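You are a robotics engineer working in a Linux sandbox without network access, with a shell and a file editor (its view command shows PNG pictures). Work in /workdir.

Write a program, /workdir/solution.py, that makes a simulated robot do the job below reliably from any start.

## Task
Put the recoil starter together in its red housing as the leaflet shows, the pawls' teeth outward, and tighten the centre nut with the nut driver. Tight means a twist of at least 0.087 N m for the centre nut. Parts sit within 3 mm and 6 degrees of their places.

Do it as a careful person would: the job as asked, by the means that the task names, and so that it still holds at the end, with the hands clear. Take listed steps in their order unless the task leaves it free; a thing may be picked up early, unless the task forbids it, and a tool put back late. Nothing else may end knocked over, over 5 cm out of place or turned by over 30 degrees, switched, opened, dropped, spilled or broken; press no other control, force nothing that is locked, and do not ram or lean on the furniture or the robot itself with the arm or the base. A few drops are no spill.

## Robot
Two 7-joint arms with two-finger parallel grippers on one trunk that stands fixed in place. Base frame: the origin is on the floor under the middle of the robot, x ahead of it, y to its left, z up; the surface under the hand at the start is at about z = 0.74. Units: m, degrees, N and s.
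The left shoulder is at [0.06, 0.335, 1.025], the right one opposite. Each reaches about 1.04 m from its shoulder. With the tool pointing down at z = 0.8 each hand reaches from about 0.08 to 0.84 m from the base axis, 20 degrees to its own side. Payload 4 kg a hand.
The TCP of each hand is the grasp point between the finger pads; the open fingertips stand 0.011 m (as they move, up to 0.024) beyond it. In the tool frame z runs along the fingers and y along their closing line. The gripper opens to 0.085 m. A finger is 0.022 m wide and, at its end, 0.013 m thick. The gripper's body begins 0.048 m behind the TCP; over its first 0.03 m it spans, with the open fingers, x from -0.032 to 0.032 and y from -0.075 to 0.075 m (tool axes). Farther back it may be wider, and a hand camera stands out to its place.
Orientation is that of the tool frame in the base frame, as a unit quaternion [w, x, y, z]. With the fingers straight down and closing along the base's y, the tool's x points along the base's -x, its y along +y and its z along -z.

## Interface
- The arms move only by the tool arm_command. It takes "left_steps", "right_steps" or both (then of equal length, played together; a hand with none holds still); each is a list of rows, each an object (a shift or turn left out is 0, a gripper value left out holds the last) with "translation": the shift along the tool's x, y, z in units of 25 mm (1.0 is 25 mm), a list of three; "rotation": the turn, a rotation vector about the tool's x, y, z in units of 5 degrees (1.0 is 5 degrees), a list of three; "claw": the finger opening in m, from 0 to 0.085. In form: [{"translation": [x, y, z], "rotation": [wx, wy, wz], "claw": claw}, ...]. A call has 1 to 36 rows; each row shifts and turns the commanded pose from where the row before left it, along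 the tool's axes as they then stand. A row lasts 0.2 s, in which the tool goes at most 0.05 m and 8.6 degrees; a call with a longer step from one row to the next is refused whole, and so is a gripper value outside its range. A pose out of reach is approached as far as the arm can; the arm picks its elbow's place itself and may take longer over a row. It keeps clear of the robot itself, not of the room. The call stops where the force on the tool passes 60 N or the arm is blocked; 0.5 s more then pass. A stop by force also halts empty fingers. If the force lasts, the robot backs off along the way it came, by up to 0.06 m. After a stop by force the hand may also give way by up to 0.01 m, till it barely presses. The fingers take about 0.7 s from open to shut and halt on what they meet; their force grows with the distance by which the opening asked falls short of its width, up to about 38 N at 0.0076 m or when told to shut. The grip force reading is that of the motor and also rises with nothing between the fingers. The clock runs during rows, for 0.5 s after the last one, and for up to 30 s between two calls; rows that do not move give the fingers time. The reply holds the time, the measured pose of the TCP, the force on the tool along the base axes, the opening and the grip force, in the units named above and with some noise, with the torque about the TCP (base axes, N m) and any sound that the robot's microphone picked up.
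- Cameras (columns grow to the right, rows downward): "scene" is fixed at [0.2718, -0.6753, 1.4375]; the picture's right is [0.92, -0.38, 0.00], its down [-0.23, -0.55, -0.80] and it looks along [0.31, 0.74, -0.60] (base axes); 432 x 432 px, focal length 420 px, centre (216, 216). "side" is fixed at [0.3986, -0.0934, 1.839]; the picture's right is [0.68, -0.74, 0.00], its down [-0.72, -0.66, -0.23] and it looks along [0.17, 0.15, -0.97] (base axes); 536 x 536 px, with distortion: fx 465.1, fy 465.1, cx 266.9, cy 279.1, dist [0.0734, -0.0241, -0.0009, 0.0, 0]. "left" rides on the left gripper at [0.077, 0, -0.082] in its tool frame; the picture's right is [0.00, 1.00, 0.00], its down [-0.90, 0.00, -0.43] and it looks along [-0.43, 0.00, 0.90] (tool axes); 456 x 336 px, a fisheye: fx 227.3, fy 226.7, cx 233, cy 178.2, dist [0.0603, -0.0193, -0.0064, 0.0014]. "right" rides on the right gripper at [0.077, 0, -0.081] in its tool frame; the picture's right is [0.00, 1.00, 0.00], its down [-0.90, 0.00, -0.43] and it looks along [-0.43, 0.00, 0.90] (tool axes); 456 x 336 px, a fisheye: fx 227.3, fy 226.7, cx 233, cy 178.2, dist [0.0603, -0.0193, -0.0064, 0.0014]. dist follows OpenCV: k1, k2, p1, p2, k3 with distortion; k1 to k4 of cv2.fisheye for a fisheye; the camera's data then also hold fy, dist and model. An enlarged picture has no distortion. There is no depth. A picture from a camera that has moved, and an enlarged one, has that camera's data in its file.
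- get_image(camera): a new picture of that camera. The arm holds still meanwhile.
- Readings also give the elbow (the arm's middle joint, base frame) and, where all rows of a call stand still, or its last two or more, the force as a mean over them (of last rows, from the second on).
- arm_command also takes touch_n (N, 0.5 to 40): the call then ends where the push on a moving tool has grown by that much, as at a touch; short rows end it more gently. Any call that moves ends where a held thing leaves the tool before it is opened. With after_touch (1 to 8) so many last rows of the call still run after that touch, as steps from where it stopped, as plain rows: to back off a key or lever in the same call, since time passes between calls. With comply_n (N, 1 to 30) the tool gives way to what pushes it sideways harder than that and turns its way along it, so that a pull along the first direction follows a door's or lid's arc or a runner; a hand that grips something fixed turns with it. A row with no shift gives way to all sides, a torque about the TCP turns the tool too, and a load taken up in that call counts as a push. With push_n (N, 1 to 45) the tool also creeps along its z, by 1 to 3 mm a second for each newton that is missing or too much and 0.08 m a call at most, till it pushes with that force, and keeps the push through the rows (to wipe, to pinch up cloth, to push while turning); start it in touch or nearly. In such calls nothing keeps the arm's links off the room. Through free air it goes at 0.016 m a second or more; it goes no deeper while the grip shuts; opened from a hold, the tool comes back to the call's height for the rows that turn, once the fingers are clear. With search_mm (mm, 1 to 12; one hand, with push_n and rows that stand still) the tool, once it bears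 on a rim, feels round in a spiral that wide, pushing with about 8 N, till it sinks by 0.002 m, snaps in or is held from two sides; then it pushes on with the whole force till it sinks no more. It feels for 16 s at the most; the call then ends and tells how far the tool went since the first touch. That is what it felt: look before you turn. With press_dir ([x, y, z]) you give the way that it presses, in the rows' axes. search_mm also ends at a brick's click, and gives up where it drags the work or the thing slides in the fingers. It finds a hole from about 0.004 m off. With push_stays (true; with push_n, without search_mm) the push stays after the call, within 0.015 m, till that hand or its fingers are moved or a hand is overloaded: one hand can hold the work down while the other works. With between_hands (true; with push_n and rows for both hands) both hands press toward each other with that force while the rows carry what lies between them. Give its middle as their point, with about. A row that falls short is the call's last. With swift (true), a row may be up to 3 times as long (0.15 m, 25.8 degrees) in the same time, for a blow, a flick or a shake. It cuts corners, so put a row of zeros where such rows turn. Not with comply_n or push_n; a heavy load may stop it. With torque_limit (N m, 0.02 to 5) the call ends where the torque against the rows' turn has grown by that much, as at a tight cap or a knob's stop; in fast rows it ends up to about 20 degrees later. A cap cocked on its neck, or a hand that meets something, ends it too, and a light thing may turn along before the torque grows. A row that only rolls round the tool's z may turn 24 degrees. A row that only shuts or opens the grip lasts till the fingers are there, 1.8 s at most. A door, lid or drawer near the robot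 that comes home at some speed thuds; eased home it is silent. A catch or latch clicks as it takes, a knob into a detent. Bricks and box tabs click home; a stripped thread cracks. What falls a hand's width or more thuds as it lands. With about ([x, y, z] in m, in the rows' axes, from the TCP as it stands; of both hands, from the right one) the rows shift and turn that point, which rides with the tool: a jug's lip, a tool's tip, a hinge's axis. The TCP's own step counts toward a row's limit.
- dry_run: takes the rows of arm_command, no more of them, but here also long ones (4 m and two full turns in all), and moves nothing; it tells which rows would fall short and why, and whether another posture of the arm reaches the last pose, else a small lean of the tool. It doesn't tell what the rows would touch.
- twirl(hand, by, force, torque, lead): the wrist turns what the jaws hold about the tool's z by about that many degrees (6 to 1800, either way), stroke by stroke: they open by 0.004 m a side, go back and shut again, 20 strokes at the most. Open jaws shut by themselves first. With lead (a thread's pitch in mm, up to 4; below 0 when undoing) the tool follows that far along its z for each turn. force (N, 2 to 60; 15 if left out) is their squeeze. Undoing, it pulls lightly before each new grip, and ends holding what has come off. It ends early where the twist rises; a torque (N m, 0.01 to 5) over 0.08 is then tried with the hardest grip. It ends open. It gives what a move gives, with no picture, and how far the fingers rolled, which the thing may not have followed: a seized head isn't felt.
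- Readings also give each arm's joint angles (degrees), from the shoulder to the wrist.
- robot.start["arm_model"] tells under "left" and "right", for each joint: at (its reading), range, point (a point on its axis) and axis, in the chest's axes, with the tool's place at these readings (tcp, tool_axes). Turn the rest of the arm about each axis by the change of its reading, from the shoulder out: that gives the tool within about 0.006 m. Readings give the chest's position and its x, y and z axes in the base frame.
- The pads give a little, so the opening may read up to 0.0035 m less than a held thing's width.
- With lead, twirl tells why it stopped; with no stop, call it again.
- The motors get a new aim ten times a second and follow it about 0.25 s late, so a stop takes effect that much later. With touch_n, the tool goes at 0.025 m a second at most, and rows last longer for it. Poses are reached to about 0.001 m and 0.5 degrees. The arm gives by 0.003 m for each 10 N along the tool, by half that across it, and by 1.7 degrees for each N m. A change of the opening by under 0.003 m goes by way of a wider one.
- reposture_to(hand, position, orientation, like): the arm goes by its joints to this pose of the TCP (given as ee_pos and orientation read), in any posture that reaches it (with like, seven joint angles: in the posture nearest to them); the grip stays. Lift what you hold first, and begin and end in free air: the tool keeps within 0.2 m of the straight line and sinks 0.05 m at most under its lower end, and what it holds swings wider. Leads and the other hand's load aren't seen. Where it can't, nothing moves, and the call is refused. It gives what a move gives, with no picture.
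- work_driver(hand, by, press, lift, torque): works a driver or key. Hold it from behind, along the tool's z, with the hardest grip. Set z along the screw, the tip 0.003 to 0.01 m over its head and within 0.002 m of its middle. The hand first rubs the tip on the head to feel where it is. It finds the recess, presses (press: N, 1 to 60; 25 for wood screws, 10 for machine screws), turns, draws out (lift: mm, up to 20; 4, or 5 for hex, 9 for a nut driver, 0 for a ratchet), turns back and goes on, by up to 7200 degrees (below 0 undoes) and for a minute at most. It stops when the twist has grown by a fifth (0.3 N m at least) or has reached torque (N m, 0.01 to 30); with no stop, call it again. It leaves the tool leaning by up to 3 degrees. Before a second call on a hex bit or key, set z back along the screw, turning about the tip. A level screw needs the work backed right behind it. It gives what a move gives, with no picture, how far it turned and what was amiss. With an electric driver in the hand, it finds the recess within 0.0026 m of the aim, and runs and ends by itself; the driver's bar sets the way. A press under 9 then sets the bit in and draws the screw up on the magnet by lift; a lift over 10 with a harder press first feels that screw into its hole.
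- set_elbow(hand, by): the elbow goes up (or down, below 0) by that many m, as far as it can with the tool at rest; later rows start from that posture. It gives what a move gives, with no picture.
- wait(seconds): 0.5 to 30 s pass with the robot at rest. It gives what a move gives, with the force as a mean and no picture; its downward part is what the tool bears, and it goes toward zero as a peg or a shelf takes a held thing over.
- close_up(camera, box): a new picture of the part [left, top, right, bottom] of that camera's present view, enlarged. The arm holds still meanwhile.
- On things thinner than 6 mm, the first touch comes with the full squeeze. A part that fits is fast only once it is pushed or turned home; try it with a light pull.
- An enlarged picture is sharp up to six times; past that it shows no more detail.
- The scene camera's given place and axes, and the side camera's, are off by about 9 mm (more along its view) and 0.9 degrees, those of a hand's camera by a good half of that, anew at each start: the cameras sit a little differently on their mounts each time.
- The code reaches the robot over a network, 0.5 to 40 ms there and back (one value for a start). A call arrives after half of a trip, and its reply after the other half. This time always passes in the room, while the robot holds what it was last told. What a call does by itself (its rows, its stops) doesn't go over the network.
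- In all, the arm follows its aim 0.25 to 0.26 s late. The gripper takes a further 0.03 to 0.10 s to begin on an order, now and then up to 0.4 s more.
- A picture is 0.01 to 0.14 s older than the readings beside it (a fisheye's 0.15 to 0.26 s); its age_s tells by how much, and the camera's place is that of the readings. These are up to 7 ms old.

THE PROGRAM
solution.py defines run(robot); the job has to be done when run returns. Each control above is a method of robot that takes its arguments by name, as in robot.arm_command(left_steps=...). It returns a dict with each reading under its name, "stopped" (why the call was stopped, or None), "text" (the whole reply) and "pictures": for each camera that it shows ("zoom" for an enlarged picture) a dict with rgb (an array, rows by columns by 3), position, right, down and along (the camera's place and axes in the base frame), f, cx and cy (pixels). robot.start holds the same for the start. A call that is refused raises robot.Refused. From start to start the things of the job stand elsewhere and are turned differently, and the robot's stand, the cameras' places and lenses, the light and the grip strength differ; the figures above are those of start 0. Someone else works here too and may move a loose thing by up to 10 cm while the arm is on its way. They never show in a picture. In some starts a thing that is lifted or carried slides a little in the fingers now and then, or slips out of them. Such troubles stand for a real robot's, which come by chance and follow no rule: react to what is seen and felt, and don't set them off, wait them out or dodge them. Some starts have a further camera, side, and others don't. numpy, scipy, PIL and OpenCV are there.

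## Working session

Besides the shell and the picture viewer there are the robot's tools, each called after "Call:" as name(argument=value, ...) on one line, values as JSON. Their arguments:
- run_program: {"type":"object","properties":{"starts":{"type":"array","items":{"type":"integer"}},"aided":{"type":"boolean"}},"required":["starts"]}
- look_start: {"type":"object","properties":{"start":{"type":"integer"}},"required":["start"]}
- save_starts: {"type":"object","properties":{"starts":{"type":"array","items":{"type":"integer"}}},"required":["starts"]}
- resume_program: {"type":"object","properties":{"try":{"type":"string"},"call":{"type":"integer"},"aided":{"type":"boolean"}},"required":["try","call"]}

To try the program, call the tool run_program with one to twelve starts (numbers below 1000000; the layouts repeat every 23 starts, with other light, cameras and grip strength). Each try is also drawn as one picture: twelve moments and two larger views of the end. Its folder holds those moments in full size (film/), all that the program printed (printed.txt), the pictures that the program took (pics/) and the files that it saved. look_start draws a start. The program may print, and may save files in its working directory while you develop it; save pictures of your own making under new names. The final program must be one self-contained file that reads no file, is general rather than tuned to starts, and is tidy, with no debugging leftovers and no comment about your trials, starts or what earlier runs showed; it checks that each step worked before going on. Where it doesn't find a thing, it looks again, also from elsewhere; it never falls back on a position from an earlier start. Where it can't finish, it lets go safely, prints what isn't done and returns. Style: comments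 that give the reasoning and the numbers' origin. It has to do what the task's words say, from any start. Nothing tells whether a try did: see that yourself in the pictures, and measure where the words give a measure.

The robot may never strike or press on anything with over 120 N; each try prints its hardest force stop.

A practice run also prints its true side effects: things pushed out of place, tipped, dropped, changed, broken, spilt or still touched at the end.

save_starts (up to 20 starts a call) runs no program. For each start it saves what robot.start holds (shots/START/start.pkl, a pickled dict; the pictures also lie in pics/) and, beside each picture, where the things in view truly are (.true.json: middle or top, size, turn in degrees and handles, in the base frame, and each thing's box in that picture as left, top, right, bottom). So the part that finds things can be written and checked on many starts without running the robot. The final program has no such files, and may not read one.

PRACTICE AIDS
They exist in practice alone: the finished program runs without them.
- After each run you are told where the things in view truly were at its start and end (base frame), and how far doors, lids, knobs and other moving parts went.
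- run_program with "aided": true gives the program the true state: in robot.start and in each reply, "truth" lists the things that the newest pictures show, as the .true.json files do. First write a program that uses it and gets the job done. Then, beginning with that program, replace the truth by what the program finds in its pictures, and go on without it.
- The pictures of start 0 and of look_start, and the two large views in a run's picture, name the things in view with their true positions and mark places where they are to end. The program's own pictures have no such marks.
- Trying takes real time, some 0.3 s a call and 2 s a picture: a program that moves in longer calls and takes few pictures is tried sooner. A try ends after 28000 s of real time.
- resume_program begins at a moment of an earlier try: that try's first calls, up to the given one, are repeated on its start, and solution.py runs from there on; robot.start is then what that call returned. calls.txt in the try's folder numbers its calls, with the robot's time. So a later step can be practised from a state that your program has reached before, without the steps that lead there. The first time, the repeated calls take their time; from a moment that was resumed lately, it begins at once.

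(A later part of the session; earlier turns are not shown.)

```bash
cd /workdir && cat src/c_view.py src/d_hand.py
```

```text
# ------------------------------------------------------------------------------------------------ vision

class View:
    """A picture with its lens and the camera's pose (x right, y down, z along the view)."""

    def __init__(self, picture, pose):
        self.rgb = np.asarray(picture['rgb'])[..., :3]
        self.focal = np.array([picture['f'], picture.get('fy', picture['f'])], float)
        self.principal = np.array([picture['cx'], picture['cy']], float)
        self.fisheye = picture['dist'] if picture.get('model') == 'fisheye' else None
        self.pose, self.eye = pose, pose[:3, 3]
        self.fields = {}

    def _bend(self, theta):
        return theta * (1 + sum(k * theta ** (2 * i + 2) for i, k in enumerate(self.fisheye)))

    def project(self, P):
        v = (np.asarray(P) - self.eye) @ self.pose[:3, :3]
        if self.fisheye is None:
            return self.principal + self.focal * v[..., :2] / np.maximum(v[..., 2:], 1e-3)
        rho = np.linalg.norm(v[..., :2], axis=-1, keepdims=True) + 1e-12
        return self.principal + self.focal * v[..., :2] / rho * self._bend(np.arctan2(rho, v[..., 2:]))

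    def ray(self, uv):
        v = (np.asarray(uv, float) - self.principal) / self.focal
        if self.fisheye is not None:
            rho = np.linalg.norm(v, axis=-1, keepdims=True) + 1e-12
            theta = np.linspace(0, 1.4, 200)
            v = v / rho * np.tan(np.interp(rho, self._bend(theta), theta))
        return unit(np.concatenate([v, np.ones_like(v[..., :1])], -1) @ self.pose[:3, :3].T)

    def on_level(self, uv, z):
        ray = self.ray(uv)
        return self.eye + ray * (z - self.eye[2]) / np.minimum(ray[..., 2:], -0.05)

    def inside(self, uv, margin=2):
        return ((uv >= margin) & (uv < np.array(self.rgb.shape[1::-1]) - 1 - margin)).all(-1)

    def scale(self, point):
        """Pixels per metre at a point."""
        return self.focal[0] / max(np.dot(point - self.eye, self.pose[:3, 2]), 0.02)

    def plan(self, centre, half, pixel):
        """The picture as it falls on the level square round a point, and each pixel's place there."""
        g = np.arange(-half, half, pixel)
        P = np.dstack([*np.meshgrid(centre[0] + g, centre[1] + g), np.full((len(g), len(g)), centre[2])])
        smooth = cv2.GaussianBlur(self.rgb, (0, 0), 0.4 * pixel * self.scale(centre))
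        return lookup(smooth, self.project(P)), P

    def field(self, blur):
        blur = round(max(blur, 0.8) * 4) / 4
        if blur not in self.fields:
            self.fields[blur] = edge_field(self.rgb, blur)
        return self.fields[blur]

    def edges(self, shape, T, blockers=()):
        """A shape's visible edge points, with their pixels and their normals in the picture."""
        P, D = shape.seen(T, self.eye, blockers)
        uv = self.project(P)
        along = self.project(P + 0.1 * MM * D) - uv
        return P, uv, unit(np.c_[along[:, 1], -along[:, 0]])


LYING = [2 * MM, 2 * MM, 0.02 * MM, 0.03, 0.03, 5]        # the slack of a thing that lies on a known level
FAINT_EDGE = 0.02       # the table's brush marks and the cameras' grain stay below this step per blur radius


def lookup(image, uv):
    uv = np.asarray(uv, np.float32)
    return cv2.remap(image, uv[..., 0], uv[..., 1], cv2.INTER_LINEAR)


def tones(rgb, blur):
    """The smoothed picture on a logarithmic scale, on which an edge's step hardly depends on the light."""
    return cv2.GaussianBlur(np.log(rgb.astype(np.float32) + 25), (0, 0), blur)


def edge_field(rgb, blur):
    """Edge directions as doubled-angle vectors: about 1 long on a clear edge and 0 on a plain surface."""
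    smooth = tones(rgb, 0.8 * blur)
    gx, gy = (cv2.Sobel(smooth, cv2.CV_32F, i, 1 - i, scale=blur / 8) for i in (1, 0))
    xx, xy, yy = (cv2.GaussianBlur((a * b).mean(2), (0, 0), 0.6 * blur) for a, b in ((gx, gx), (gx, gy), (gy, gy)))
    return np.dstack([xx - yy, 2 * xy]) / (xx + yy + FAINT_EDGE ** 2)[..., None]


def doubled(normals):
    return np.c_[normals[:, 0] ** 2 - normals[:, 1] ** 2, 2 * normals[:, 0] * normals[:, 1]]


def agreement(shape, T, views, blockers=(), tolerance=0.3 * MM):
    """How well the pictures' edges follow a shape's: 0 for chance, 1 for a clear edge all along."""
    scores = []
    for view in views:
        _, uv, normals = view.edges(shape, T, blockers)
        keep = view.inside(uv)
        if keep.sum() < 8:
            scores.append(0.0)
            continue
        field = view.field(tolerance * view.scale(shape.centre(T)))
        scores.append((lookup(field, uv[None, keep])[0] * doubled(normals[keep])).sum(1).mean())
    return float(np.mean(scores))


def novelty(shape, T, view, known, tolerance):
    """Like agreement, but it does not count edges that run along known ones (their pixels and normals)."""
    _, uv, normals = view.edges(shape, T)
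    scale = view.scale(shape.centre(T))
    scores = (lookup(view.field(tolerance * scale), uv[None])[0] * doubled(normals)).sum(1)
    near = (np.abs(known[0] - uv.mean(0)) < 1.5 * shape.radius * scale).all(1)
    apart, across = (uv[:, None] - known[0][near]) / scale, known[1][near]
    explained = ((np.abs((apart * across).sum(2)) < tolerance + 0.8 * MM) & (np.abs(normals @ across.T) > 0.8)
                 & (np.linalg.norm(apart, axis=2) < tolerance + 2.5 * MM)).any(1)
    return float((scores * view.inside(uv) * np.where(explained, 0.25, 1)).mean())


def search(shape, poses, view, reach, tolerance, blockers=()):
    """Slides the edges of each pose over the picture, level and up to reach to every side.

    Returns a map of the agreement for each pose, and the shift that each cell of the maps stands for."""
    outlines = [view.edges(shape, T, blockers) for T in poses]
    points = np.vstack([P for P, _, _ in outlines] + [poses[0][:3, 3]])
    height = np.median(points[:, 2])
    centre = view.on_level(view.project(points.mean(0)), height)
    pixel = tolerance / 1.5
    spots = [(view.on_level(uv, height) - centre)[:, :2] / pixel for _, uv, _ in outlines]
    size, n = int(np.abs(np.vstack(spots)).max(initial=0)) + 2, round(reach / pixel)
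    image, places = view.plan(centre, (size + n + 0.25) * pixel, pixel)
    field = edge_field(image, 1.5) * view.inside(view.project(places), 2 + 3 * tolerance * view.scale(centre))[..., None]
    maps, field = [], cv2.split(field.astype(np.float32))
    for (_, uv, normals), spot in zip(outlines, spots):
        along = (view.on_level(uv + normals[:, ::-1] * (1, -1), height) - centre)[:, :2] / pixel - spot
        template = np.zeros((2 * size + 1, 2 * size + 1, 2), np.float32)
        u, v = np.round(spot + size).astype(int).T
        np.add.at(template, (v, u), -doubled(unit(along)) / max(len(uv), 20))
        maps.append(sum(cv2.matchTemplate(f, t, cv2.TM_CCORR) for f, t in zip(field, cv2.split(template))))
    return np.array(maps), places[size:-size, size:-size] - centre


def fit(shape, T, views, slack, reach=1.5 * MM, blockers=(), axes=np.eye(3)):
    """Refines a pose until the shape's edges lie on the pictures' edges.

    slack tells how far the pose may be off along (metres) and about (degrees) each of the axes."""
    stiffness = 1 / np.r_[slack[:3], np.radians(slack[3:])] ** 2
    moved = np.zeros(6)
    images = [tones(view.rgb, max(0.8, 0.15 * MM * view.scale(shape.centre(T)))) for view in views]
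    for width in np.geomspace(reach, 0.35 * MM, 7):
        centre = shape.centre(T)
        rows, misses, weights = [], [], []
        for view, image in zip(views, images):
            P, uv, normals = view.edges(shape, T, blockers)
            keep = view.inside(uv, 4)
            if keep.sum() < 4:
                continue
            P, uv, normals = P[keep], uv[keep], normals[keep]
            span = max(width * view.scale(centre), 1.5)
            offsets = np.arange(-round(4 * span) - 2, round(4 * span) + 3) / 2
            across = uv[:, None] + offsets[:, None] * normals[:, None]
            sideways = 1.5 * normals[:, None, ::-1] * (1, -1)
            profile = sum(lookup(image, across + k * sideways) for k in (-1, 0, 1)) / 3
            step = np.linalg.norm(profile[:, 4:] - profile[:, :-4], axis=2)
            offsets = offsets[2:-2]
            # Of the steps along each normal, the clear and near one is taken.
            crest = (step >= np.roll(step, 1, 1)) & (step >= np.roll(step, -1, 1))
            merit = crest * step / (step + 0.15) * np.exp(-0.5 * (offsets / span) ** 2)
            pick = merit[:, 1:-1].argmax(1) + 1
            left, top, right = (step[np.arange(len(P)), pick + k] for k in (-1, 0, 1))
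            found = offsets[pick] + np.clip(0.25 * (right - left) / np.maximum(2 * top - left - right, 1e-6), -.25, .25)
            slope = np.stack([((view.project(P + MM * a) - uv) * normals).sum(1) / MM for a in np.eye(3)], 1)
            size = np.linalg.norm(slope, axis=1)
            rows.append(np.c_[slope @ axes, np.cross(P - centre, slope) @ axes] / size[:, None])
            misses.append(found / size)
            weights.append(merit.any(1) * top / (top + 0.08))
        if not rows:
            break
        J, miss, weight = np.vstack(rows), np.concatenate(misses), np.concatenate(weights)
        change = np.zeros(6)
        for _ in range(4):      # an edge is taken to be good to 0.5 mm, as neighbouring points err together
            w = weight / (1 + ((miss - J @ change) / (0.6 * width)) ** 2) / (0.5 * MM) ** 2
            change = np.linalg.solve((J.T * w) @ J + np.diag(stiffness), (J.T * w) @ miss - stiffness * moved)
        moved += change
        T = shifted(turned(T, Rotation.from_rotvec(axes @ change[3:]).as_matrix(), centre), axes @ change[:3])
    return T


def refine(shape, T, views, reach, twist, blockers=()):
    """Refines the pose of a thing whose height is known, and which may be off by reach and by twist degrees."""
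    step = math.degrees(1.5 * MM / shape.radius)
    poses = [turned(T, turn(Z, k * step), shape.centre(T)) for k in range(-int(twist / step), int(twist / step) + 1)]
    searches = [search(shape, poses, view, reach, 0.9 * MM, blockers) for view in views]
    shifts = searches[0][1]
    total = sum(maps for maps, _ in searches) - 0.05 * np.linalg.norm(shifts, axis=2) / reach
    k, i, j = np.unravel_index(total.argmax(), total.shape)
    return fit(shape, shifted(poses[k], shifts[i, j]), views, LYING, blockers=blockers)


def locate(shape, views, guess, floor, reach=20 * MM, blockers=()):
    """Finds how a part lies near a guess, from pictures taken from two sides. Returns (agreement, pose)."""
    step = math.degrees(2.4 * MM / shape.radius)        # its far corners are then within about 1 mm
    poses = [shape.resting(R, guess, floor) for rest in shape.rests for R in rest.rotations(min(step, 12))]
    centres = np.array([shape.centre(T) for T in poses])
    scores, spots = 0, []
    for view in views:
        maps, shifts = search(shape, poses, view, reach, 0.7 * MM, blockers)
        maps = (maps - 0.05 * np.linalg.norm(shifts, axis=2) / reach).reshape(len(poses), -1)      # of twins, the nearer
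        scores = scores + maps.max(1)
        spots.append(view.project(centres + shifts.reshape(-1, 3)[maps.argmax(1)]))
    results = []
    for i in np.argsort(-scores)[:4]:
        T = shifted(poses[i], triangulate(views, [uv[i] for uv in spots]) - centres[i])
        if abs(T[2, 3] - poses[i][2, 3]) < 40 * MM:
            T = fit(shape, T, views, [3 * MM] * 3 + [3, 3, 10], blockers=blockers)
            results.append((agreement(shape, T, views, blockers), T))
    return max(results, key=lambda result: result[0], default=(0.0, poses[0]))


def triangulate(views, pixels):
    A, b = np.zeros((3, 3)), np.zeros(3)
    for view, uv in zip(views, pixels):
        ray = view.ray(uv)
        across = np.eye(3) - np.outer(ray, ray)
        A, b = A + across, b + across @ view.eye
    return np.linalg.lstsq(A, b, rcond=None)[0]


def channels(rgb):
    return cv2.split(cv2.GaussianBlur(rgb.astype(np.float32), (0, 0), 0.8))


def is_red(rgb):
    r, g, b = channels(rgb)
    return (r - g > 0.28 * r + 4) & (b > g - 0.07 * r)


def is_warm(rgb):
    """Orange, also where glare has paled it to the colour of wood."""
    r, g, b = channels(rgb)
    return (r - b > 0.27 * r) & (r - g > 0.1 * r) & (g > b)


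def blobs(mask):
    """The connected patches of a mask, largest first."""
    count, labels, stats, _ = cv2.connectedComponentsWithStats(mask.astype(np.uint8), connectivity=4)
    order = sorted(range(1, count), key=lambda i: -stats[i, cv2.CC_STAT_AREA])
    return [labels == i for i in order[:40] if stats[i, cv2.CC_STAT_AREA] > 8]


def pixels(mask):
    return np.argwhere(mask)[:, ::-1].astype(float)


# ------------------------------------------------------------------------------------------------- hands

WRIST_TO_TCP = 0.31
UPPER_ARM, FOREARM = 0.421, 0.314
ARM_REACH = 0.727       # shoulder to wrist, leaving the elbow bent by some 17 degrees
# A hand's roll counts from where its camera faces the shoulder and grows as the camera swings inward.
# The last joint ends near 0 and 350, so all work keeps to this range and never crosses its ends.
ROLL_RANGE = (10, 325)
POSTURE = [0, 20, -30, 85, 10, 80, 140]      # joint angles with the elbow up and the wrist unwound
ROW_SHIFT, ROW_TURN = 0.04, 8.0
STILL_ROWS = 3          # a picture matches the readings only once the arm has stood for this long


class Link:
    """The robot and its latest readings."""

    def __init__(self, robot):
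        self.robot, self.readings = robot, robot.start

    def call(self, control, **arguments):
        try:
            reply = getattr(self.robot, control)(**arguments)
        except self.robot.Refused as refusal:
            raise Trouble(f'{control} was refused: {refusal}') from None
        if 'left_ee_pos' in reply:
            self.readings = reply
        return reply


def camera_axes(picture):
    u, _, v = np.linalg.svd(np.array([picture['right'], picture['down'], picture['along']], float).T)
    return u @ v


def rows_between(poses):
    steps = [inv(a) @ b for a, b in zip(poses, poses[1:])]
    return [{'translation': (step[:3, 3] / 0.025).tolist(), 'rotation': (rotvec(step[:3, :3]) / 5).tolist()}
            for step in steps]


class Hand:
    def __init__(self, link, side):
        start = link.readings
        self.link, self.side, self.sign = link, side, 1 if side == 'left' else -1
        self.shoulder = np.array(start['chest position']) + start['arm_model'][side]['point'][1]
        self.aim = self.pose                    # the commanded pose, from which the rows count
        self.grip = None                        # how it holds a part, while it does
        self.lens = start['pictures'][side]
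        axes = camera_axes(self.lens)
        self.camera_turn = self.aim[:3, :3].T @ axes
        # The camera's true pose, relative to the TCP and the reported camera axes. Calibration corrects it.
        self.mount = frame(p=axes.T @ (self.lens['position'] - self.aim[:3, 3]))

    @property
    def pose(self):
        w, x, y, z = self.link.readings[self.side + '_orientation']
        return frame(Rotation.from_quat([x, y, z, w]).as_matrix(), self.link.readings[self.side + '_ee_pos'])

    @property
    def opening(self):
        return self.link.readings[self.side + '_grip_width']

    @property
    def force(self):
        readings = self.link.readings
        return np.array(readings.get(self.side + '_mean force', readings[self.side + '_contact_force']))

    # ---- what the arm can do

    def outward(self, point):
        return unit((point - self.shoulder) * (1, 1, 0))

    def bearing(self, T):
        return heading(T[:3, 3] - WRIST_TO_TCP * T[:3, 2] - self.shoulder)

    def roll(self, T):
        upright = swing(T[:3, 2], -Z) @ T[:3, :3]
        return (self.sign * (heading(-upright[:, 0]) - self.bearing(T)) + 15) % 360 - 15

    def orientation(self, point, roll, lean=0.0):
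        """The tool's axes for working at a point, with the fingers leaning away from the shoulder."""
        out = self.outward(point)
        return turn(np.cross(out, Z), lean) @ turn(Z, heading(out) + self.sign * roll) @ DOWN

    def reaches(self, T):
        arm = T[:3, 3] - WRIST_TO_TCP * T[:3, 2] - self.shoulder
        length = np.linalg.norm(arm)
        if not 0.3 < length < ARM_REACH or not ROLL_RANGE[0] <= self.roll(T) <= ROLL_RANGE[1]:
            return False
        dip = math.acos((FOREARM ** 2 + length ** 2 - UPPER_ARM ** 2) / (2 * FOREARM * length))
        forearm = turn(np.cross(Z, arm), 0.6 * math.degrees(dip)) @ arm      # the elbow is up and somewhat out
        return angle(forearm, T[:3, 2]) < 108       # the wrist bends by 117 degrees at most

    # ---- moving

    def path(self, start, end, shift=ROW_SHIFT, turn_by=ROW_TURN):
        """Poses from start to end that roll the way round which the last joint allows."""
        yaws = [self.bearing(T) + self.sign * self.roll(T) for T in (start, end)]
        leans = [frame(swing(-Z, T[:3, 2]), T[:3, 3]) for T in (start, end)]
        turning = abs(yaws[1] - yaws[0]) + np.linalg.norm(rotvec(leans[0][:3, :3].T @ leans[1][:3, :3]))
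        n = max(1, math.ceil(np.linalg.norm(end[:3, 3] - start[:3, 3]) / shift), math.ceil(turning / turn_by))
        return [blend(*leans, s) @ frame(turn(Z, yaws[0] + s * (yaws[1] - yaws[0])) @ DOWN)
                for s in np.arange(1, n + 1) / n]

    def rows(self, waypoints, shift=ROW_SHIFT, turn_by=ROW_TURN):
        poses = [self.aim]
        for waypoint in waypoints:
            if np.abs(waypoint - poses[-1]).max() > 1e-6 or waypoint is waypoints[-1]:
                poses += self.path(poses[-1], waypoint, shift, turn_by)
        return rows_between(poses)

    def command(self, rows, **options):
        return self.link.call('arm_command', **{self.side + '_steps': rows}, **options)

    def follow(self, poses, **options):
        """Steps from pose to pose while in touch with the work. Returns why it stopped early, or None."""
        stopped = self.command(rows_between([self.pose, *poses]), **options)['stopped']
        self.aim = self.pose
        return stopped

    def move(self, *waypoints, opening=None, still=0, shift=ROW_SHIFT, touch=None):
        """Goes through the waypoints. With touch (N) it tells whether a touch ended the move early."""
        rows = self.rows(waypoints, shift) + [{} for _ in range(still)]
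        if opening is not None:
            rows[0]['claw'] = float(np.clip(opening, 0, 0.085))
        for i in range(0, len(rows), 36):
            stopped = self.command(rows[i:i + 36], **({'touch_n': touch} if touch else {}))['stopped']
            if stopped:
                self.aim = self.pose
                if touch and 'as much as was asked' in stopped:
                    return True
                raise Trouble(f'the {self.side} hand {stopped}')
        if np.linalg.norm(self.pose[:3, 3] - waypoints[-1][:3, 3]) > 8 * MM:
            self.aim = self.pose
            raise Trouble(f'the {self.side} hand fell short')
        # The readings scatter by 0.5 mm round the commanded pose; a part of the difference is real drift.
        self.aim = blend(waypoints[-1], self.pose, 0.3)
        return False

    def nudge(self, by, touch=None, shift=4 * MM):
        """A short straight move. Counted from the measured pose, it takes out the joints' backlash."""
        return self.move(shifted(self.aim, by), touch=touch, shift=shift)

    def unwind(self, T):
        """Goes to a pose in free air by the joints, and so into the usual posture."""
        x, y, z, w = Rotation.from_matrix(T[:3, :3]).as_quat().tolist()
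        self.link.call('reposture_to', hand=self.side, position=T[:3, 3].tolist(), orientation=[w, x, y, z], like=POSTURE)
        self.aim = self.pose

    def ease_wrist(self):
        """Rolls the last joint a third of the way back to the middle of its range."""
        roll = -self.link.readings[self.side + '_joint angles'][6] / 3
        self.follow([self.pose @ frame(turn(Z, roll * k / 4)) for k in range(1, 5)])

    def set_opening(self, opening):
        self.command([{'claw': float(np.clip(opening, 0, 0.085))}])

    # ---- looking

    def camera(self, T):
        return frame(T[:3, :3] @ self.camera_turn, T[:3, 3]) @ self.mount

    def viewpoint(self, point, distance, roll, aside=0.0, slant=18.0, lean=0):
        """A pose that shows a point slant degrees off the tool's axis, where the fingers don't cover it."""
        eye = self.camera(np.eye(4))[:3, 3]
        sight = unit(np.array([-math.tan(math.radians(slant)), math.tan(math.radians(aside)), 1]))
        for leaning, rolled in itertools.product(range(lean, 50, 3), (roll, roll + 10, roll + 20)):
            R = self.orientation(point, rolled, leaning)
            T = frame(R, point - R @ (eye + distance * sight))
            if self.reaches(T):
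                return T
        return None

    def look(self, point, radius=None):
        """A picture from the hand's camera: all of it, or enlarged to some radius round a point."""
        if radius is None:
            picture = self.link.call('get_image', camera=self.side)['pictures'][self.side]
        else:
            wide = View(self.lens, self.camera(self.pose))
            size = np.array(wide.rgb.shape[1::-1])
            half = wide.focal[0] * math.atan(radius / np.linalg.norm(point - wide.eye))
            half = float(np.clip(half, size[0] / 12, size[1] / 2))      # sharp up to six times
            middle = np.clip(wide.project(point), half, size - half)
            box = [round(v) for v in (*(middle - half), *(middle + half))]
            picture = self.link.call('close_up', camera=self.side, box=box)['pictures']['zoom']
        reported = frame(camera_axes(picture), self.pose[:3, 3])
        view = View(picture, reported @ self.mount)
        view.reported, view.target, view.radius = reported, point, radius
        return view


def slot_pixels(view, middle):
    """Where a view shows the middles of the housing's slots, their angles round the post, and its foot."""
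    image, places = view.plan(middle, 0.1, 0.4 * MM)
    r, g, _ = channels(image)
    around = cv2.morphologyEx(r - g, cv2.MORPH_CLOSE, np.ones((23, 23), np.uint8))
    centres = []
    for blob in blobs((r - g < 0.5 * around) & (around > 12)):
        width, length = np.sqrt(12 * np.abs(np.linalg.eigvalsh(np.cov(places[blob][:, :2].T))))
        if 3.5 * MM < width < 7 * MM and 25 * MM < length < 31 * MM:        # a whole slot is 5 x 28 mm
            centres.append(places[blob].mean(0))
    if len(centres) < 9:
        return None
    centres = np.array(centres)
    circle = least_squares(lambda c: np.linalg.norm(centres[:, :2] - c[:2], axis=1) - c[2],
                           [*middle[:2], SLOT_RADIUS], loss='soft_l1', f_scale=MM, x_scale=MM)
    centres = centres[np.abs(circle.fun) < 1.5 * MM]
    if len(centres) < 9 or abs(circle.x[2] - SLOT_RADIUS) > 6 * MM:
        return None
    spokes = centres[:, :2] - circle.x[:2]
    return view.project(centres), np.arctan2(spokes[:, 1], spokes[:, 0]), np.r_[circle.x[:2], middle[2]]


def calibrate(sightings):
    """Fits the hands' camera mounts and the slot circle to (hand, view, pixels, angles, foot) sightings.

    Returns the circle's middle, the heading of one slot, and the typical miss in pixels."""
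    hands = list(dict.fromkeys(hand for hand, *_ in sightings))
    phase = np.angle(np.exp(18j * np.concatenate([s[3] for s in sightings])).mean()) / 18
    pitch = math.radians(20)

    def mount(hand, x):
        change = x[4 + 6 * hands.index(hand):][:6]
        return hand.mount @ frame(Rotation.from_rotvec(change[3:]).as_matrix(), change[:3])

    def misses(x):
        result = []
        for hand, view, uv, angles, _ in sightings:
            a = np.round((angles - phase) / pitch) * pitch + x[3]
            view.pose = view.reported @ mount(hand, x)
            view.eye = view.pose[:3, 3]
            result.append(view.project(x[:3] + SLOT_RADIUS * np.c_[np.cos(a), np.sin(a), 0 * a]) - uv)
        return np.concatenate(result).ravel()

    start = np.r_[np.mean([s[4] for s in sightings], axis=0), phase, np.zeros(6 * len(hands))]
    best = least_squares(misses, start, loss='soft_l1', f_scale=0.3, x_scale=MM).x
    miss = np.median(np.abs(misses(best)))
    for hand in hands:
        hand.mount = mount(hand, best)
    return best[:3], math.degrees(best[3]), miss
```

```bash
cd /workdir && cat src/e_bench.py src/f_plan.py
```

```text
# ------------------------------------------------------------------------------------------------- bench

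class Thing:
    def __init__(self, shape, pose):
        self.shape, self.pose = shape, pose
        self.measured = False       # seen from close by, and not disturbed since
        self.seated = False

    @property
    def centre(self):
        return self.shape.centre(self.pose)

    @property
    def bottom(self):
        return self.shape.lowest(self.pose)

    @property
    def rest(self):
        return min(self.shape.rests, key=lambda rest: angle(self.pose[:3, :3] @ rest.down, -Z))

    def skin(self):
        return apply(self.pose, self.shape.skin)

    def distance(self, P):
        return self.shape.distance(apply(inv(self.pose), P))


class Bench:
    """What is known of the table and the things on it."""

    def __init__(self, housing_pose):
        self.housing = Thing(HOUSING, housing_pose)
        self.table = housing_pose[2, 3]
        self.things = [self.housing]

    def on_post(self, height):
        return apply(self.housing.pose, Z * height * MM)

    def near(self, point, radius, ignore=None):
        return [thing for thing in self.things
                if thing is not ignore and flat_distance(thing.centre, point) < radius + thing.shape.radius]

    def support(self, point, ignore=None):
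        """The height of the topmost thing under a point, and that thing (None for the table)."""
        plumb = np.array([*point[:2], self.table]) + np.outer(np.arange(0.1, 0, -0.25 * MM), Z)
        tops = [(plumb[thing.distance(plumb) < 1e-6, 2].max(initial=0), thing) for thing in self.near(point, 0, ignore)]
        return max([(self.table, None), *tops], key=lambda top: top[0])

    def room(self, thing, radius=0.05):
        """The gap between a thing and its nearest neighbour, below 0 where they cut into each other."""
        skin = thing.skin()
        gaps = [min(other.distance(skin).min(), thing.distance(other.skin()).min())
                for other in self.near(thing.centre, thing.shape.radius + radius, thing)]
        return min(gaps, default=radius)

    def is_clear(self, tool, boxes, gap, ignore=None):
        """Whether the gripper's boxes stay above everything, with a gap to every side."""
        corners = apply(tool, box_corners(boxes))
        lows = corners[:, 2].reshape(-1, 8).min(1)
        shifts = gap * np.array([X, -X, Y, -Y])[:, None]
        for thing in self.near(tool[:3, 3], 0.2, ignore):
            skin = thing.skin()
            exposed = boxes[lows < skin[:, 2].max()]
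            if len(exposed):
                skin = skin[(skin[:, 2] > lows.min()) & (np.abs(apply(inv(tool), skin)[:, :2]) < 0.12).all(1)]
                skin = skin[box_distance(apply(inv(tool), skin), exposed) < gap]
                if (thing.distance(corners + shifts).min() < 0
                        or (box_distance(apply(inv(tool), skin + shifts), exposed) < 0).any()):
                    return False
        return lows.min() > self.table

    def free_spots(self, thing):
        """Flat places on the table or the holder with room for a thing and for fingers all round it."""
        post = self.on_post(0)
        grid = post + np.array(list(itertools.product(np.arange(-0.11, 0.2, 0.01), np.arange(-0.45, 0.5, 0.01), [0])))
        edges = np.vstack([other.skin() for other in self.things if other is not thing])
        room = cKDTree(edges[:, :2]).query(grid[:, :2])[0]
        for spot in grid[(room > thing.shape.radius + 25 * MM) & (grid[:, 0] > post[0] - 0.13 + thing.shape.radius)]:
            floor, support = self.support(spot, thing)
            if support is None or support.shape is HOLDER:
                yield np.array([*spot[:2], floor])

    def blockers(self, point, ignore=None):
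        """What may hide the edges of a part that lies at a point."""
        return [(thing.shape, thing.pose) for thing in self.near(point, 0.04, ignore)
                if thing.shape not in (HOLDER, LEAFLET)]

    def identify(self, shape, views, guess, reach):
        """Looks for a part near a guess in a pair of close views. Returns (agreement, thing)."""
        blockers = self.blockers(guess)
        score, T = locate(shape, views, guess, self.support(guess)[0], reach, blockers)
        thing = Thing(shape, T)
        floor, support = self.support(thing.centre)
        down = T[:3, :3] @ thing.rest.down
        # Two views give the height only to a millimetre or two, so it is taken from what bears the part.
        if angle(down, -Z) < 10 and abs(thing.bottom - floor) < 5 * MM:
            sight = np.mean([view.eye for view in views], axis=0) - thing.centre
            point = thing.centre + sight / sight[2] * (floor - thing.bottom)
            T = fit(shape, shape.resting(swing(down, -Z) @ T[:3, :3], point, floor), views, LYING, blockers=blockers)
            if agreement(shape, T, views, blockers) > 0.8 * score:
                thing.pose = T
        return score * (thing.bottom > floor - 3 * MM and self.is_plausible(thing, support)), thing

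    def land(self, shape, T, eye):
        """Slides a sighted pose along the line of sight till it rests on something. None if no part lies so."""
        centre = shape.centre(T)
        for height in self.table + np.arange(66, -1, -2) * MM:
            point = centre + (eye - centre) / (eye[2] - centre[2]) * (height - shape.lowest(T))
            floor, support = self.support(point)
            if abs(floor - height) < 1.5 * MM:
                thing = Thing(shape, shape.resting(T[:3, :3], point, floor))
                return thing if self.is_plausible(thing, support) else None
        return None

    def is_plausible(self, thing, support):
        """Rules out the leaflet's drawings, the housing's screws, and the hubs and holes of other parts."""
        if thing.centre[0] < self.housing.centre[0] - 0.16:        # the table's edge lies 0.17 before the post
            return False
        if support is not None and (support.shape in (LEAFLET, DRIVER) or support.shape.radius < thing.shape.radius):
            return False
        if any(flat_distance(thing.centre, other.centre) < max(6 * MM, thing.shape.radius / 2)
               for other in self.things if other.shape is not HOLDER):
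            return False
        if thing.shape is not PAWL and any(flat_distance(thing.centre, screw) < 3.5 * MM
                                           for screw in apply(self.housing.pose, SCREWS)):
            return False
        return self.room(thing, 0) > -4 * MM

    def sightings(self, shape, views):
        """Things of this shape that the views may show, the likeliest first."""
        found = []
        for merit, T, view in sorted(self.spots(shape, views), key=lambda spot: -spot[0])[:60]:
            thing = self.land(shape, T, view.eye)
            if thing and all(flat_distance(thing.centre, other.centre) > shape.radius for other in found):
                thing.merit = merit
                found.append(thing)
        return found

    def spots(self, shape, views):
        tolerance = float(np.clip(0.06 * shape.radius, 0.8 * MM, 4 * MM))
        step = min(15, math.degrees(3 * tolerance / shape.radius))
        rotations = [R for rest in shape.rests for R in rest.rotations(step)]
        around = np.round(regular(1.5 * min(shape.radius, 0.04) / tolerance, 32)).astype(int)
        for view in views:
            if shape is PAWL and is_warm(view.rgb).sum() < 50:
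                continue
            known = [view.edges(thing.shape, thing.pose)[1:] for thing in self.things]
            known = [np.vstack(part) for part in zip(*known)]
            poses = [shape.resting(R, view.target, self.table + 6 * MM) for R in rotations]
            maps, shifts = search(shape, poses, view, view.radius, tolerance)
            best = maps.max(0)
            peaks = np.argwhere((best >= cv2.dilate(best, np.ones((9, 9), np.uint8))) & (best > 0.3))
            for peak in sorted(peaks, key=lambda peak: -best[tuple(peak)])[:5 if shape.radius > 0.025 else 80]:
                k = maps[:, peak[0], peak[1]].argmax()
                T = shifted(poses[k], shifts[tuple(peak)])
                # Long straight edges fit a shape just as well a little farther on; a real part does not.
                beside = maps[k][tuple(np.clip(peak + around, 0, len(best) - 1).T)].max()
                if shape is not PAWL or is_warm(lookup(view.rgb, view.project(PAWL.centre(T))[None, None]))[0, 0]:
                    yield novelty(shape, T, view, known, tolerance) - 0.4 * max(beside, 0), T, view

    def add_leaflet(self, views):
        """Finds the leaflet, which stands behind the housing and faces the robot, by its lower edge."""
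        foot = self.on_post(0) + 0.3 * X
        poses = [frame(turn(Z, yaw) @ turn(Y, -LEAFLET_SLOPE), foot) for yaw in range(-30, 31, 2)]
        searches = [search(LEAFLET, poses, view, 0.2, 4 * MM) for view in views]
        total = sum(maps for maps, _ in searches)
        k, i, j = np.unravel_index(total.argmax(), total.shape)
        if total[k, i, j] > 1:      # it shows in three or four views, with about 0.7 in each
            self.things.append(Thing(LEAFLET, shifted(poses[k], searches[0][1][i, j])))


# ---------------------------------------------------------------------------------------------- planning

TRAVEL_HEIGHT = (STUD_TOP + 15) * MM    # above the table, for the lowest point of a hand and its load
RELEASE_PLAY = 2.5 * MM                 # how far each finger opens to let go


class Grip:
    """A way for a hand to take a thing, and to let it go elsewhere."""

    def __init__(self, hand, thing, width, tool, hold, drop, play):
        self.hand, self.thing, self.width = hand, thing, width
        self.tool = tool        # the tool's pose as it takes the thing
        self.hold = hold        # the thing's pose in the tool frame
        self.drop = drop        # how far the thing falls when it is let go, because the hand can go no lower
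        self.play = play        # between the thing and each open finger
        self.goal = None        # where the thing is to end
        self.fitting = False    # whether that is its seat

    def holds(self):
        return self.hand.opening > max(self.width - 5 * MM, 1.5 * MM)


def can_work(bench, hand, tool):
    """Whether a hand reaches a pose and the travelling height above it."""
    above = shifted(tool, Z * (bench.table + TRAVEL_HEIGHT + 35 * MM - tool[2, 3]))
    return hand.reaches(tool) and hand.reaches(above)


def placings(bench, thing, pinch, down, sunk, tilts, leans):
    """Where the pads can sit on a thing: (cost, tool, hold, drop), with the cost roughly in millimetres.

    The thing is to be set down with its own direction down pointing down, sunk into a pocket by so much.
    The tool tilts about its closing line and leans across it."""
    axis = thing.pose[:3, :3] @ pinch.axis
    if abs(axis[2]) > 0.3:
        return
    closing, own_middle = unit(axis * (1, 1, 0)), pinch.patch.mean(0)
    middle = apply(thing.pose, own_middle)
    beside = max(bench.support(middle + k * closing * (pinch.width / 2 + 4 * MM), thing)[0] for k in (1, -1))
    floor = thing.bottom + pinch.ledge if pinch.ledge else min(beside, thing.bottom)
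    gap = min(0.8 * MM, 0.12 * thing.shape.height)      # under the fingertips; thin parts leave less to spare
    pads = box_corners(gripper_boxes(pinch.width, 4 * MM)[[0, 1, 4, 5]])
    tip = tip_length(pinch.width)
    # The patch's middle lies u along the pads' width and v behind their ends.
    u, v = np.meshgrid(np.arange(-8, 9, 2) * MM, np.arange(-2, 12, 0.2) * MM, indexing='ij')
    spots = np.dstack([u, 0 * u, tip - v])
    for sign, tilt in itertools.product((1, -1), tilts):
        square = turn(Z, heading(sign * closing) - 90) @ DOWN @ turn(Y, tilt)
        held = square.T @ swing(axis, closing) @ thing.pose[:3, :3]       # the pads square the thing up
        up = -held @ down
        if angle(up, -Z) > 56:
            continue
        patch = (pinch.patch - own_middle) @ held.T
        depth = np.minimum(11 * MM - np.abs(u[..., None] + patch[:, 0]), v[..., None] - patch[:, 2])
        bite = np.clip(depth / (2 * MM), 0, 1).mean(2)
        underside = ((thing.shape.skin - own_middle) @ held.T @ up).min() + spots @ up
        drop = np.maximum(0, underside + max(sunk, pinch.ledge) + gap - (pads @ up).min())
        cost = (10 * (1 - bite) + (1.2 * drop + 0.25 * np.abs(u) + 0.05 * v) / MM
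                + 0.05 * abs(tilt) + 0.002 * (tilt ** 2 + angle(up, -Z) ** 2))
        for lean in leans:
            R = turn(np.cross(closing, Z), lean) @ square
            allowed = (middle[2] + (pads @ R[2]).min() - spots @ R[2] > floor + gap) & (bite > 0.2) & (drop < 4 * MM)
            costs = np.where(allowed, cost + 0.4 * abs(lean), np.inf)
            for i, j in enumerate(costs.argmin(1)):
                if allowed[i, j]:
                    yield (costs[i, j], frame(R, middle - R @ spots[i, j]),
                           frame(held, spots[i, j] - held @ own_middle), drop[i, j])


def grips(bench, hands, thing, pinches, *manner):
    """The ways in which a hand can take a thing without touching anything else, the best first."""
    options = []
    for pinch in pinches:
        for cost, tool, hold, drop in placings(bench, thing, pinch, *manner):
            for rank, hand in enumerate(hands):
                if np.linalg.norm(tool[:3, 3] - WRIST_TO_TCP * tool[:3, 2] - hand.shoulder) < ARM_REACH:
                    handicap = cost + rank + 0.005 * abs(hand.roll(tool) - 60)
                    options += [(handicap + extra, Grip(hand, thing, pinch.width, tool, hold, drop, play))
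                                for extra, play in ((0, 4 * MM), (3, 2 * MM))]
    for _, grip in sorted(options, key=lambda option: option[0])[:4000]:
        if (can_work(bench, grip.hand, grip.tool)
                and box_distance(apply(grip.hold, thing.shape.skin), gripper_boxes(grip.width + 2 * MM)).min() > 0
                and bench.is_clear(grip.tool, gripper_boxes(grip.width, grip.play), 0.75 * grip.play, thing)):
            yield grip


def choose_goal(bench, grip, goals, lifts=(0.0,), twist=0):
    """Gives a grip the goal that needs the least lift, and a roll nearest to twist. Tells whether there is one."""
    hand, boxes = grip.hand, gripper_boxes(grip.width, RELEASE_PLAY)
    tools = [tool for tool in (goal @ inv(grip.hold) for goal in goals) if can_work(bench, hand, tool)]
    tools.sort(key=lambda tool: abs(abs(hand.roll(tool) - hand.roll(grip.tool)) - twist))
    for lift, tool in itertools.product(lifts, tools):
        if bench.is_clear(shifted(tool, Z * (grip.drop + lift)), boxes, 1.5 * MM, grip.thing):
            grip.goal, grip.drop = tool @ grip.hold, grip.drop + lift
            return True
    return False


def plan_fitting(bench, hands, thing, goals):
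    """A grip that brings an upright part to one of its seats, or None."""
    shape = thing.shape
    tilts = [0] if shape in (NUT, PAWL) else [0, 8, -8, 16, -16, 24, -24]
    # The stud meets the palm before the two lowest parts are home, so they slide the last bit down the post.
    lifts = np.arange(14 if shape in (CASSETTE, BLUE_WASHER) else 1) * MM
    pinches = [pinch for pinch in shape.pinches if not pinch.rough]
    options = grips(bench, hands, thing, pinches, -Z, POCKET_DEPTH * MM * (shape is PAWL), tilts, [0])
    for grip in itertools.islice(options, 300):
        if choose_goal(bench, grip, goals, lifts):
            grip.fitting = True
            return grip
    return None


def choose_spot(bench, hands, grip, down, twist, spots=None):
    """Gives a grip a goal on a free spot, from where one of the hands can later fit the thing."""
    thing = grip.thing

    def strain(hand, point):        # with the fingers straight down, a hand reaches 0.70 from its shoulder
        return max(0.0, flat_distance(hand.shoulder, point) - 0.67)

    def awkwardness(spot):
        fitting = min(strain(hand, spot) + 3 * strain(hand, bench.on_post(0)) for hand in hands)
        return flat_distance(spot, thing.centre) + 20 * (fitting + strain(grip.hand, spot))

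    for spot in sorted(bench.free_spots(thing) if spots is None else spots, key=awkwardness)[:40:8]:
        goals = [thing.shape.resting(turn(Z, yaw) @ swing(down, -Z), spot, spot[2]) for yaw in range(0, 360, 20)]
        if choose_goal(bench, grip, goals, twist=twist):
            return True
    return False


def plan_move(bench, hands, thing, flip):
    """A grip that sets a thing down on a free spot, as it lies or turned onto its next side; or None."""
    shape, rest = thing.shape, thing.rest
    down, pinches = rest.down, shape.pinches
    if flip:
        axis = unit(np.cross(rest.down, rest.onto))
        down = turn(axis, angle(rest.down, rest.onto) - rest.short) @ rest.down
        pinches = [pinch for pinch in pinches if abs(pinch.axis @ axis) > 0.99]
    spots = list(bench.free_spots(thing))
    tilts = range(-56, 57, 7 if flip else 14)
    for grip in itertools.islice(grips(bench, hands, thing, pinches, down, 0, tilts, [0, 6, -6, 12, -12]), 60):
        if choose_spot(bench, hands, grip, down, 0 if flip else 40, spots):       # its yaw may have been the hindrance
            return grip
    return None
```

```bash
cd /workdir && sed -n 1,250p src/g_job.py
```

```text
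# --------------------------------------------------------------------------------------- moving and finding

# The agreement that confirms a part. True ones gave from 0.52 (the nut on its side) to 0.96.
CONFIRMED = {NUT: 0.48, PAWL: 0.6, SPRING: 0.58}
CONFIRMED_OTHERWISE = 0.62


class Workshop:
    """Both hands at the bench: getting about, and finding and measuring things."""

    def __init__(self, robot):
        self.link = Link(robot)
        self.hands = [Hand(self.link, 'right'), Hand(self.link, 'left')]       # the one over the table comes first
        self.bench = None
        self.wide_views, self.tiles = [], []

    # ---- getting about

    def parking(self, hand):
        point = np.array([0.42, hand.sign * 0.5, 1.05])
        return frame(hand.orientation(point, 40), point)

    def raised(self, hand, tool):
        """A pose lifted, if need be, till the hand and its load clear everything on the table."""
        if self.bench is None:
            return tool
        points = box_corners(gripper_boxes(0.02))
        if hand.grip:
            points = np.vstack([points, apply(hand.grip.hold, hand.grip.thing.shape.skin)])
        return shifted(tool, Z * max(0.0, self.bench.table + TRAVEL_HEIGHT - apply(tool, points)[:, 2].min()))

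    def park(self, hand):
        hand.move(self.raised(hand, hand.aim), self.parking(hand))

    def travel(self, hand, tool, **options):
        """Up, across and down to a pose, once the other hand is out of the way."""
        if hand is not self.hands[0]:
            self.park(self.hands[0])
            self.hands.reverse()
        hand.move(self.raised(hand, hand.aim), self.raised(hand, tool), tool, **options)

    def hand_for(self, point):
        if flat_distance(self.hands[0].shoulder, point) < 0.66:
            return self.hands[0]
        return min(self.hands, key=lambda hand: flat_distance(hand.shoulder, point))

    def go_and_look(self, hand, point, radius, distance, roll, **manner):
        tool = hand.viewpoint(point, distance, roll, **manner)
        if tool is None:
            raise Trouble('a place is out of the cameras\' reach')
        self.travel(hand, tool, opening=0.085, still=STILL_ROWS)
        return hand.look(point, radius)

    # ---- the housing and the cameras

    def find_housing(self):
        """Roughly the middle of the housing's floor: that of the largest red patch."""
        floor = 0.74 + SLOT_HEIGHT
        for x, y in ((0.55, 0.05), (0.55, -0.2), (0.55, 0.3), (0.7, 0.05)):
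            point = np.array([x, y, floor])
            view = self.go_and_look(self.hand_for(point), point, None, 0.4, 40)
            red = cv2.morphologyEx(is_red(view.rgb).astype(np.uint8), cv2.MORPH_CLOSE, np.ones((5, 5), np.uint8))
            for blob in blobs(red)[:1]:
                middle = view.on_level(pixels(blob), floor + 10 * MM).mean(0)
                if blob.sum() / view.scale(middle) ** 2 > 0.008:        # of its 0.021 square metres
                    return middle - 10 * MM * Z
        raise Trouble('the housing is not in sight')

    def calibrate(self):
        middle, sightings = self.find_housing(), []
        for hand in list(self.hands):
            seen = 0
            # Four good views, rolled and leaning differently, fix a camera's place to about 0.3 mm.
            for roll, lean, distance in ((20, 0, 0.26), (110, 25, 0.25), (200, 0, 0.25), (110, 0, 0.3),
                                         (60, 20, 0.26), (160, 20, 0.26), (20, 20, 0.3), (70, 0, 0.24)):
                view = self.go_and_look(hand, middle, 0.085, distance, roll, lean=lean, slant=20)
                slots = slot_pixels(view, middle)
                if slots:
                    sightings.append((hand, view, *slots))
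                    middle, seen = slots[2], seen + 1
                if seen == 4:
                    break
            else:
                raise Trouble(f'the {hand.side} camera does not show the housing\'s slots')
        middle, slot_heading, miss = calibrate(sightings)
        if miss > 0.8:
            raise Trouble('the cameras do not agree on the housing')
        views = [view for _, view, *_ in sightings]
        poses = [level(middle - SLOT_HEIGHT * Z, slot_heading - 10 + 20 * k) for k in range(18)]
        self.bench = Bench(max(poses, key=lambda T: agreement(HOUSING, T, views, tolerance=0.8 * MM)))

    # ---- the loose things

    def photograph(self, middle, lean):
        """Adds the views from one station: a wide one, and three enlarged tiles from front to back."""
        hand = next(hand for hand in self.hands if (hand.side == 'left') == (middle[1] > 0.08))
        roll = 90 - hand.sign * heading(hand.outward(middle))       # the picture's long side then lies along x
        view = self.go_and_look(hand, middle, None, 0.4, roll, slant=10, lean=lean)
        view.radius = 0.3
        self.wide_views.append(view)
        for ahead in (-0.175, 0, 0.175):
            self.tiles.append(hand.look(middle + ahead * X, 0.105))
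            self.tiles[-1].radius = 0.115

    def survey(self, around=None, lean=0):
        """Photographs the table anew: all of it, or the strip round a point."""
        self.wide_views, self.tiles = [], []
        if around is None:
            strips = sorted(np.arange(-0.37, 0.54, 0.18), key=lambda y: -self.hands[0].sign * y)
        else:
            strips = [around[1] - 0.08, around[1] + 0.08]
        for y in strips:
            self.photograph(np.array([self.bench.on_post(0)[0] + 0.04, y, self.bench.table]), lean)

    def close_pair(self, point, radius, roll, distance=0.24):
        hand = self.hand_for(point)
        return [self.go_and_look(hand, point, radius, distance, roll, aside=aside) for aside in (-14, 14)]

    def inspect(self, shape, guess, reach=12 * MM):
        """Measures a part near a guess and enters it on the bench. None if it is not there."""
        needed = CONFIRMED.get(shape, CONFIRMED_OTHERWISE)
        for roll in (15, 110):
            score, thing = self.bench.identify(shape, self.close_pair(guess, shape.radius + reach, roll), guess, reach)
            log('inspect', shape.name, round(score, 2), thing.centre, shape.rests.index(thing.rest))
            if score > needed:
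                thing.measured = True
                self.bench.things.append(thing)
                return thing
            if score < 0.7 * needed:        # else glare or a wall may have spoilt this side's view
                break
        return None

    def inspect_driver(self, driver):
        views = self.close_pair(driver.centre, DRIVER.radius + 20 * MM, 15, distance=0.3)
        driver.pose = refine(DRIVER, driver.pose, views, 20 * MM, 8)
        log('inspect driver', round(agreement(DRIVER, driver.pose, views), 2), driver.centre, heading(driver.pose[:3, 2]))
        if agreement(DRIVER, driver.pose, views) < 0.45:
            return None
        driver.measured = True
        self.bench.things.append(driver)
        return driver

    def pick_out(self, shape, tries):
        """Finds one more thing of a shape in the latest survey, and enters it on the bench."""
        for thing in self.bench.sightings(shape, self.wide_views if shape.radius > 0.025 else self.tiles)[:tries]:
            if shape in (HOLDER, DRIVER):       # too large for one close view, but plain enough in the tiles
                tiles = [view for view in self.tiles if flat_distance(view.target, thing.centre) < 0.22]
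                thing.pose = refine(shape, thing.pose, tiles, 12 * MM, 5)
                if agreement(shape, thing.pose, tiles) * len(tiles) > 0.7:
                    self.bench.things.append(thing)
                    return thing
            elif thing := self.inspect(shape, thing.centre):
                return thing
        return None

    def take_stock(self):
        """Finds everything. The large things go first, as their edges and holes look like the small ones."""
        self.survey()
        self.bench.add_leaflet(self.wide_views)
        for shape in (HOLDER, REEL, PLATE, CASSETTE, DRIVER, BLUE_WASHER, STEEL_WASHER, PAWL, PAWL, SPRING, NUT):
            self.pick_out(shape, tries=8)
        log('stock', stock_report(self))
        return True

    def find(self, shape):
        """A loose thing of this shape, measured. Where it has gone, it is sought ever more widely."""
        loose = [thing for thing in self.bench.things if thing.shape is shape and not thing.seated]
        return self.measure(loose[0]) if loose else self.seek(shape)

    def measure(self, thing):
        if thing.measured:
            return thing
        self.bench.things.remove(thing)
        found = self.inspect_driver(thing) if thing.shape is DRIVER else self.inspect(thing.shape, thing.centre, 25 * MM)
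        return found or self.seek(thing.shape, thing.centre)

    def seek(self, shape, last_seen=None):
        for around, lean in ([] if last_seen is None else [(last_seen, 0)]) + [(None, 0), (None, 15)]:
            self.survey(around, lean)
            thing = self.pick_out(shape, tries=4 if around is not None else 10)
            if thing:
                return thing
        raise GiveUp(f'the {shape.name} is nowhere to be seen')


# ------------------------------------------------------------------------------------------------ assembly

# The leaflet's order, with the height of each part's underside above the table (mm).
STACK = [(CASSETTE, 16), (BLUE_WASHER, 28), (REEL, 33), (PAWL, 57), (PAWL, 57), (SPRING, 63), (PLATE, 75),
         (STEEL_WASHER, 87)]
# Where a part is tried next if it catches. The closest fit, the pawl's, leaves 0.9 mm to each side.
FEELING = np.vstack([np.zeros((2, 2)), regular(0.9, 4), regular(1.8, 8)]) * MM
THREAD, NUT_DEPTH = 1 * MM, 7 * MM      # the pitch of M6, and how far down the stud the nut meets the washer
FINGER_TIGHT = 0.04                     # N m, under half of the final twist: the tightening is left to the driver
SQUEEZE = 11 * MM       # asking for this much less than a part's width gives the full grip, with 3 mm to spare


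class Assembly(Workshop):
    """Picking, moving and fitting the parts."""

    def seated(self, shape):
        return [thing for thing in self.bench.things if thing.shape is shape and thing.seated]

    def seats(self, shape, height):
        """The poses in which a part may end."""
        if shape is PAWL:
            reel = self.seated(REEL)[0]
            pockets = [reel.pose @ level((0, 0, 0), yaw) @ level((POCKET_X * MM, 0, REEL.height - POCKET_DEPTH * MM))
                       for yaw in (0, 180)]
            return [T for T in pockets if all(flat_distance(T[:3, 3], pawl.centre) > 0.02 for pawl in self.seated(PAWL))]
        # The reel's block lies along the board; it is set a little ahead, as the nut will drag it round.
        yaws = (92, 272) if shape is REEL else range(0, 360, 10)
        return [self.bench.housing.pose @ level(Z * height * MM, yaw) for yaw in yaws]

    # ---- one part in one hand

    def descend(self, hand, point, heights, shape):
        """Lowers the open fingers round a part in steps, each of which corrects the backlash of the one before."""
        hand.nudge(point + heights[0] * Z - hand.pose[:3, 3], shift=20 * MM)
        for height in (*heights[1:], 0):
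            if hand.nudge(point + height * Z - hand.pose[:3, 3], touch=4):
                if hand.pose[2, 3] - point[2] > 2 * MM:
                    raise Trouble(f'a finger met something beside the {shape.name}')
                hand.nudge(0.5 * MM * Z)
                return

    def pick(self, grip):
        hand, thing, shape = grip.hand, grip.thing, grip.thing.shape
        opening = grip.width + 2 * grip.play
        # From 45 mm up the camera still sees past the fingers, and shows whether the thing has been moved.
        self.travel(hand, shifted(grip.tool, 45 * MM * Z), opening=opening, still=STILL_ROWS)
        view = hand.look(thing.centre, shape.radius + 6 * MM)
        blockers = [(Fingers(opening), hand.pose), *self.bench.blockers(thing.centre, thing)]
        pose = fit(shape, thing.pose, [view], [MM, MM, *LYING[2:5], 2], MM, blockers)
        score = agreement(shape, pose, [view], blockers)
        log('hover', shape.name, round(score, 2), (shape.centre(pose) - thing.centre) * 1000)
        thing.measured = False
        if score < 0.6 * CONFIRMED.get(shape, CONFIRMED_OTHERWISE):
            raise Trouble(f'the {shape.name} is no longer where it was')
        target = grip.tool[:3, 3] + shape.centre(pose) - thing.centre
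        thing.pose = pose
        self.descend(hand, target, [np.ptp(thing.skin()[:, 2]) + 8 * MM, 5 * MM], shape)
        # The pads centre and square the thing; along their faces it stays where it lay.
        error = (target - hand.pose[:3, 3]) @ hand.pose[:3, :3]
        grip.hold = shifted(grip.hold, error * (1, 0, 1))
        hand.set_opening(grip.width - SQUEEZE)
        log('grip', shape.name, error * 1000, round((hand.opening - grip.width) * 1000, 1))
        if not grip.holds() or hand.opening > grip.width + 2 * MM:
            hand.set_opening(opening)
            raise Trouble(f'the fingers did not close on the {shape.name} as planned')
```

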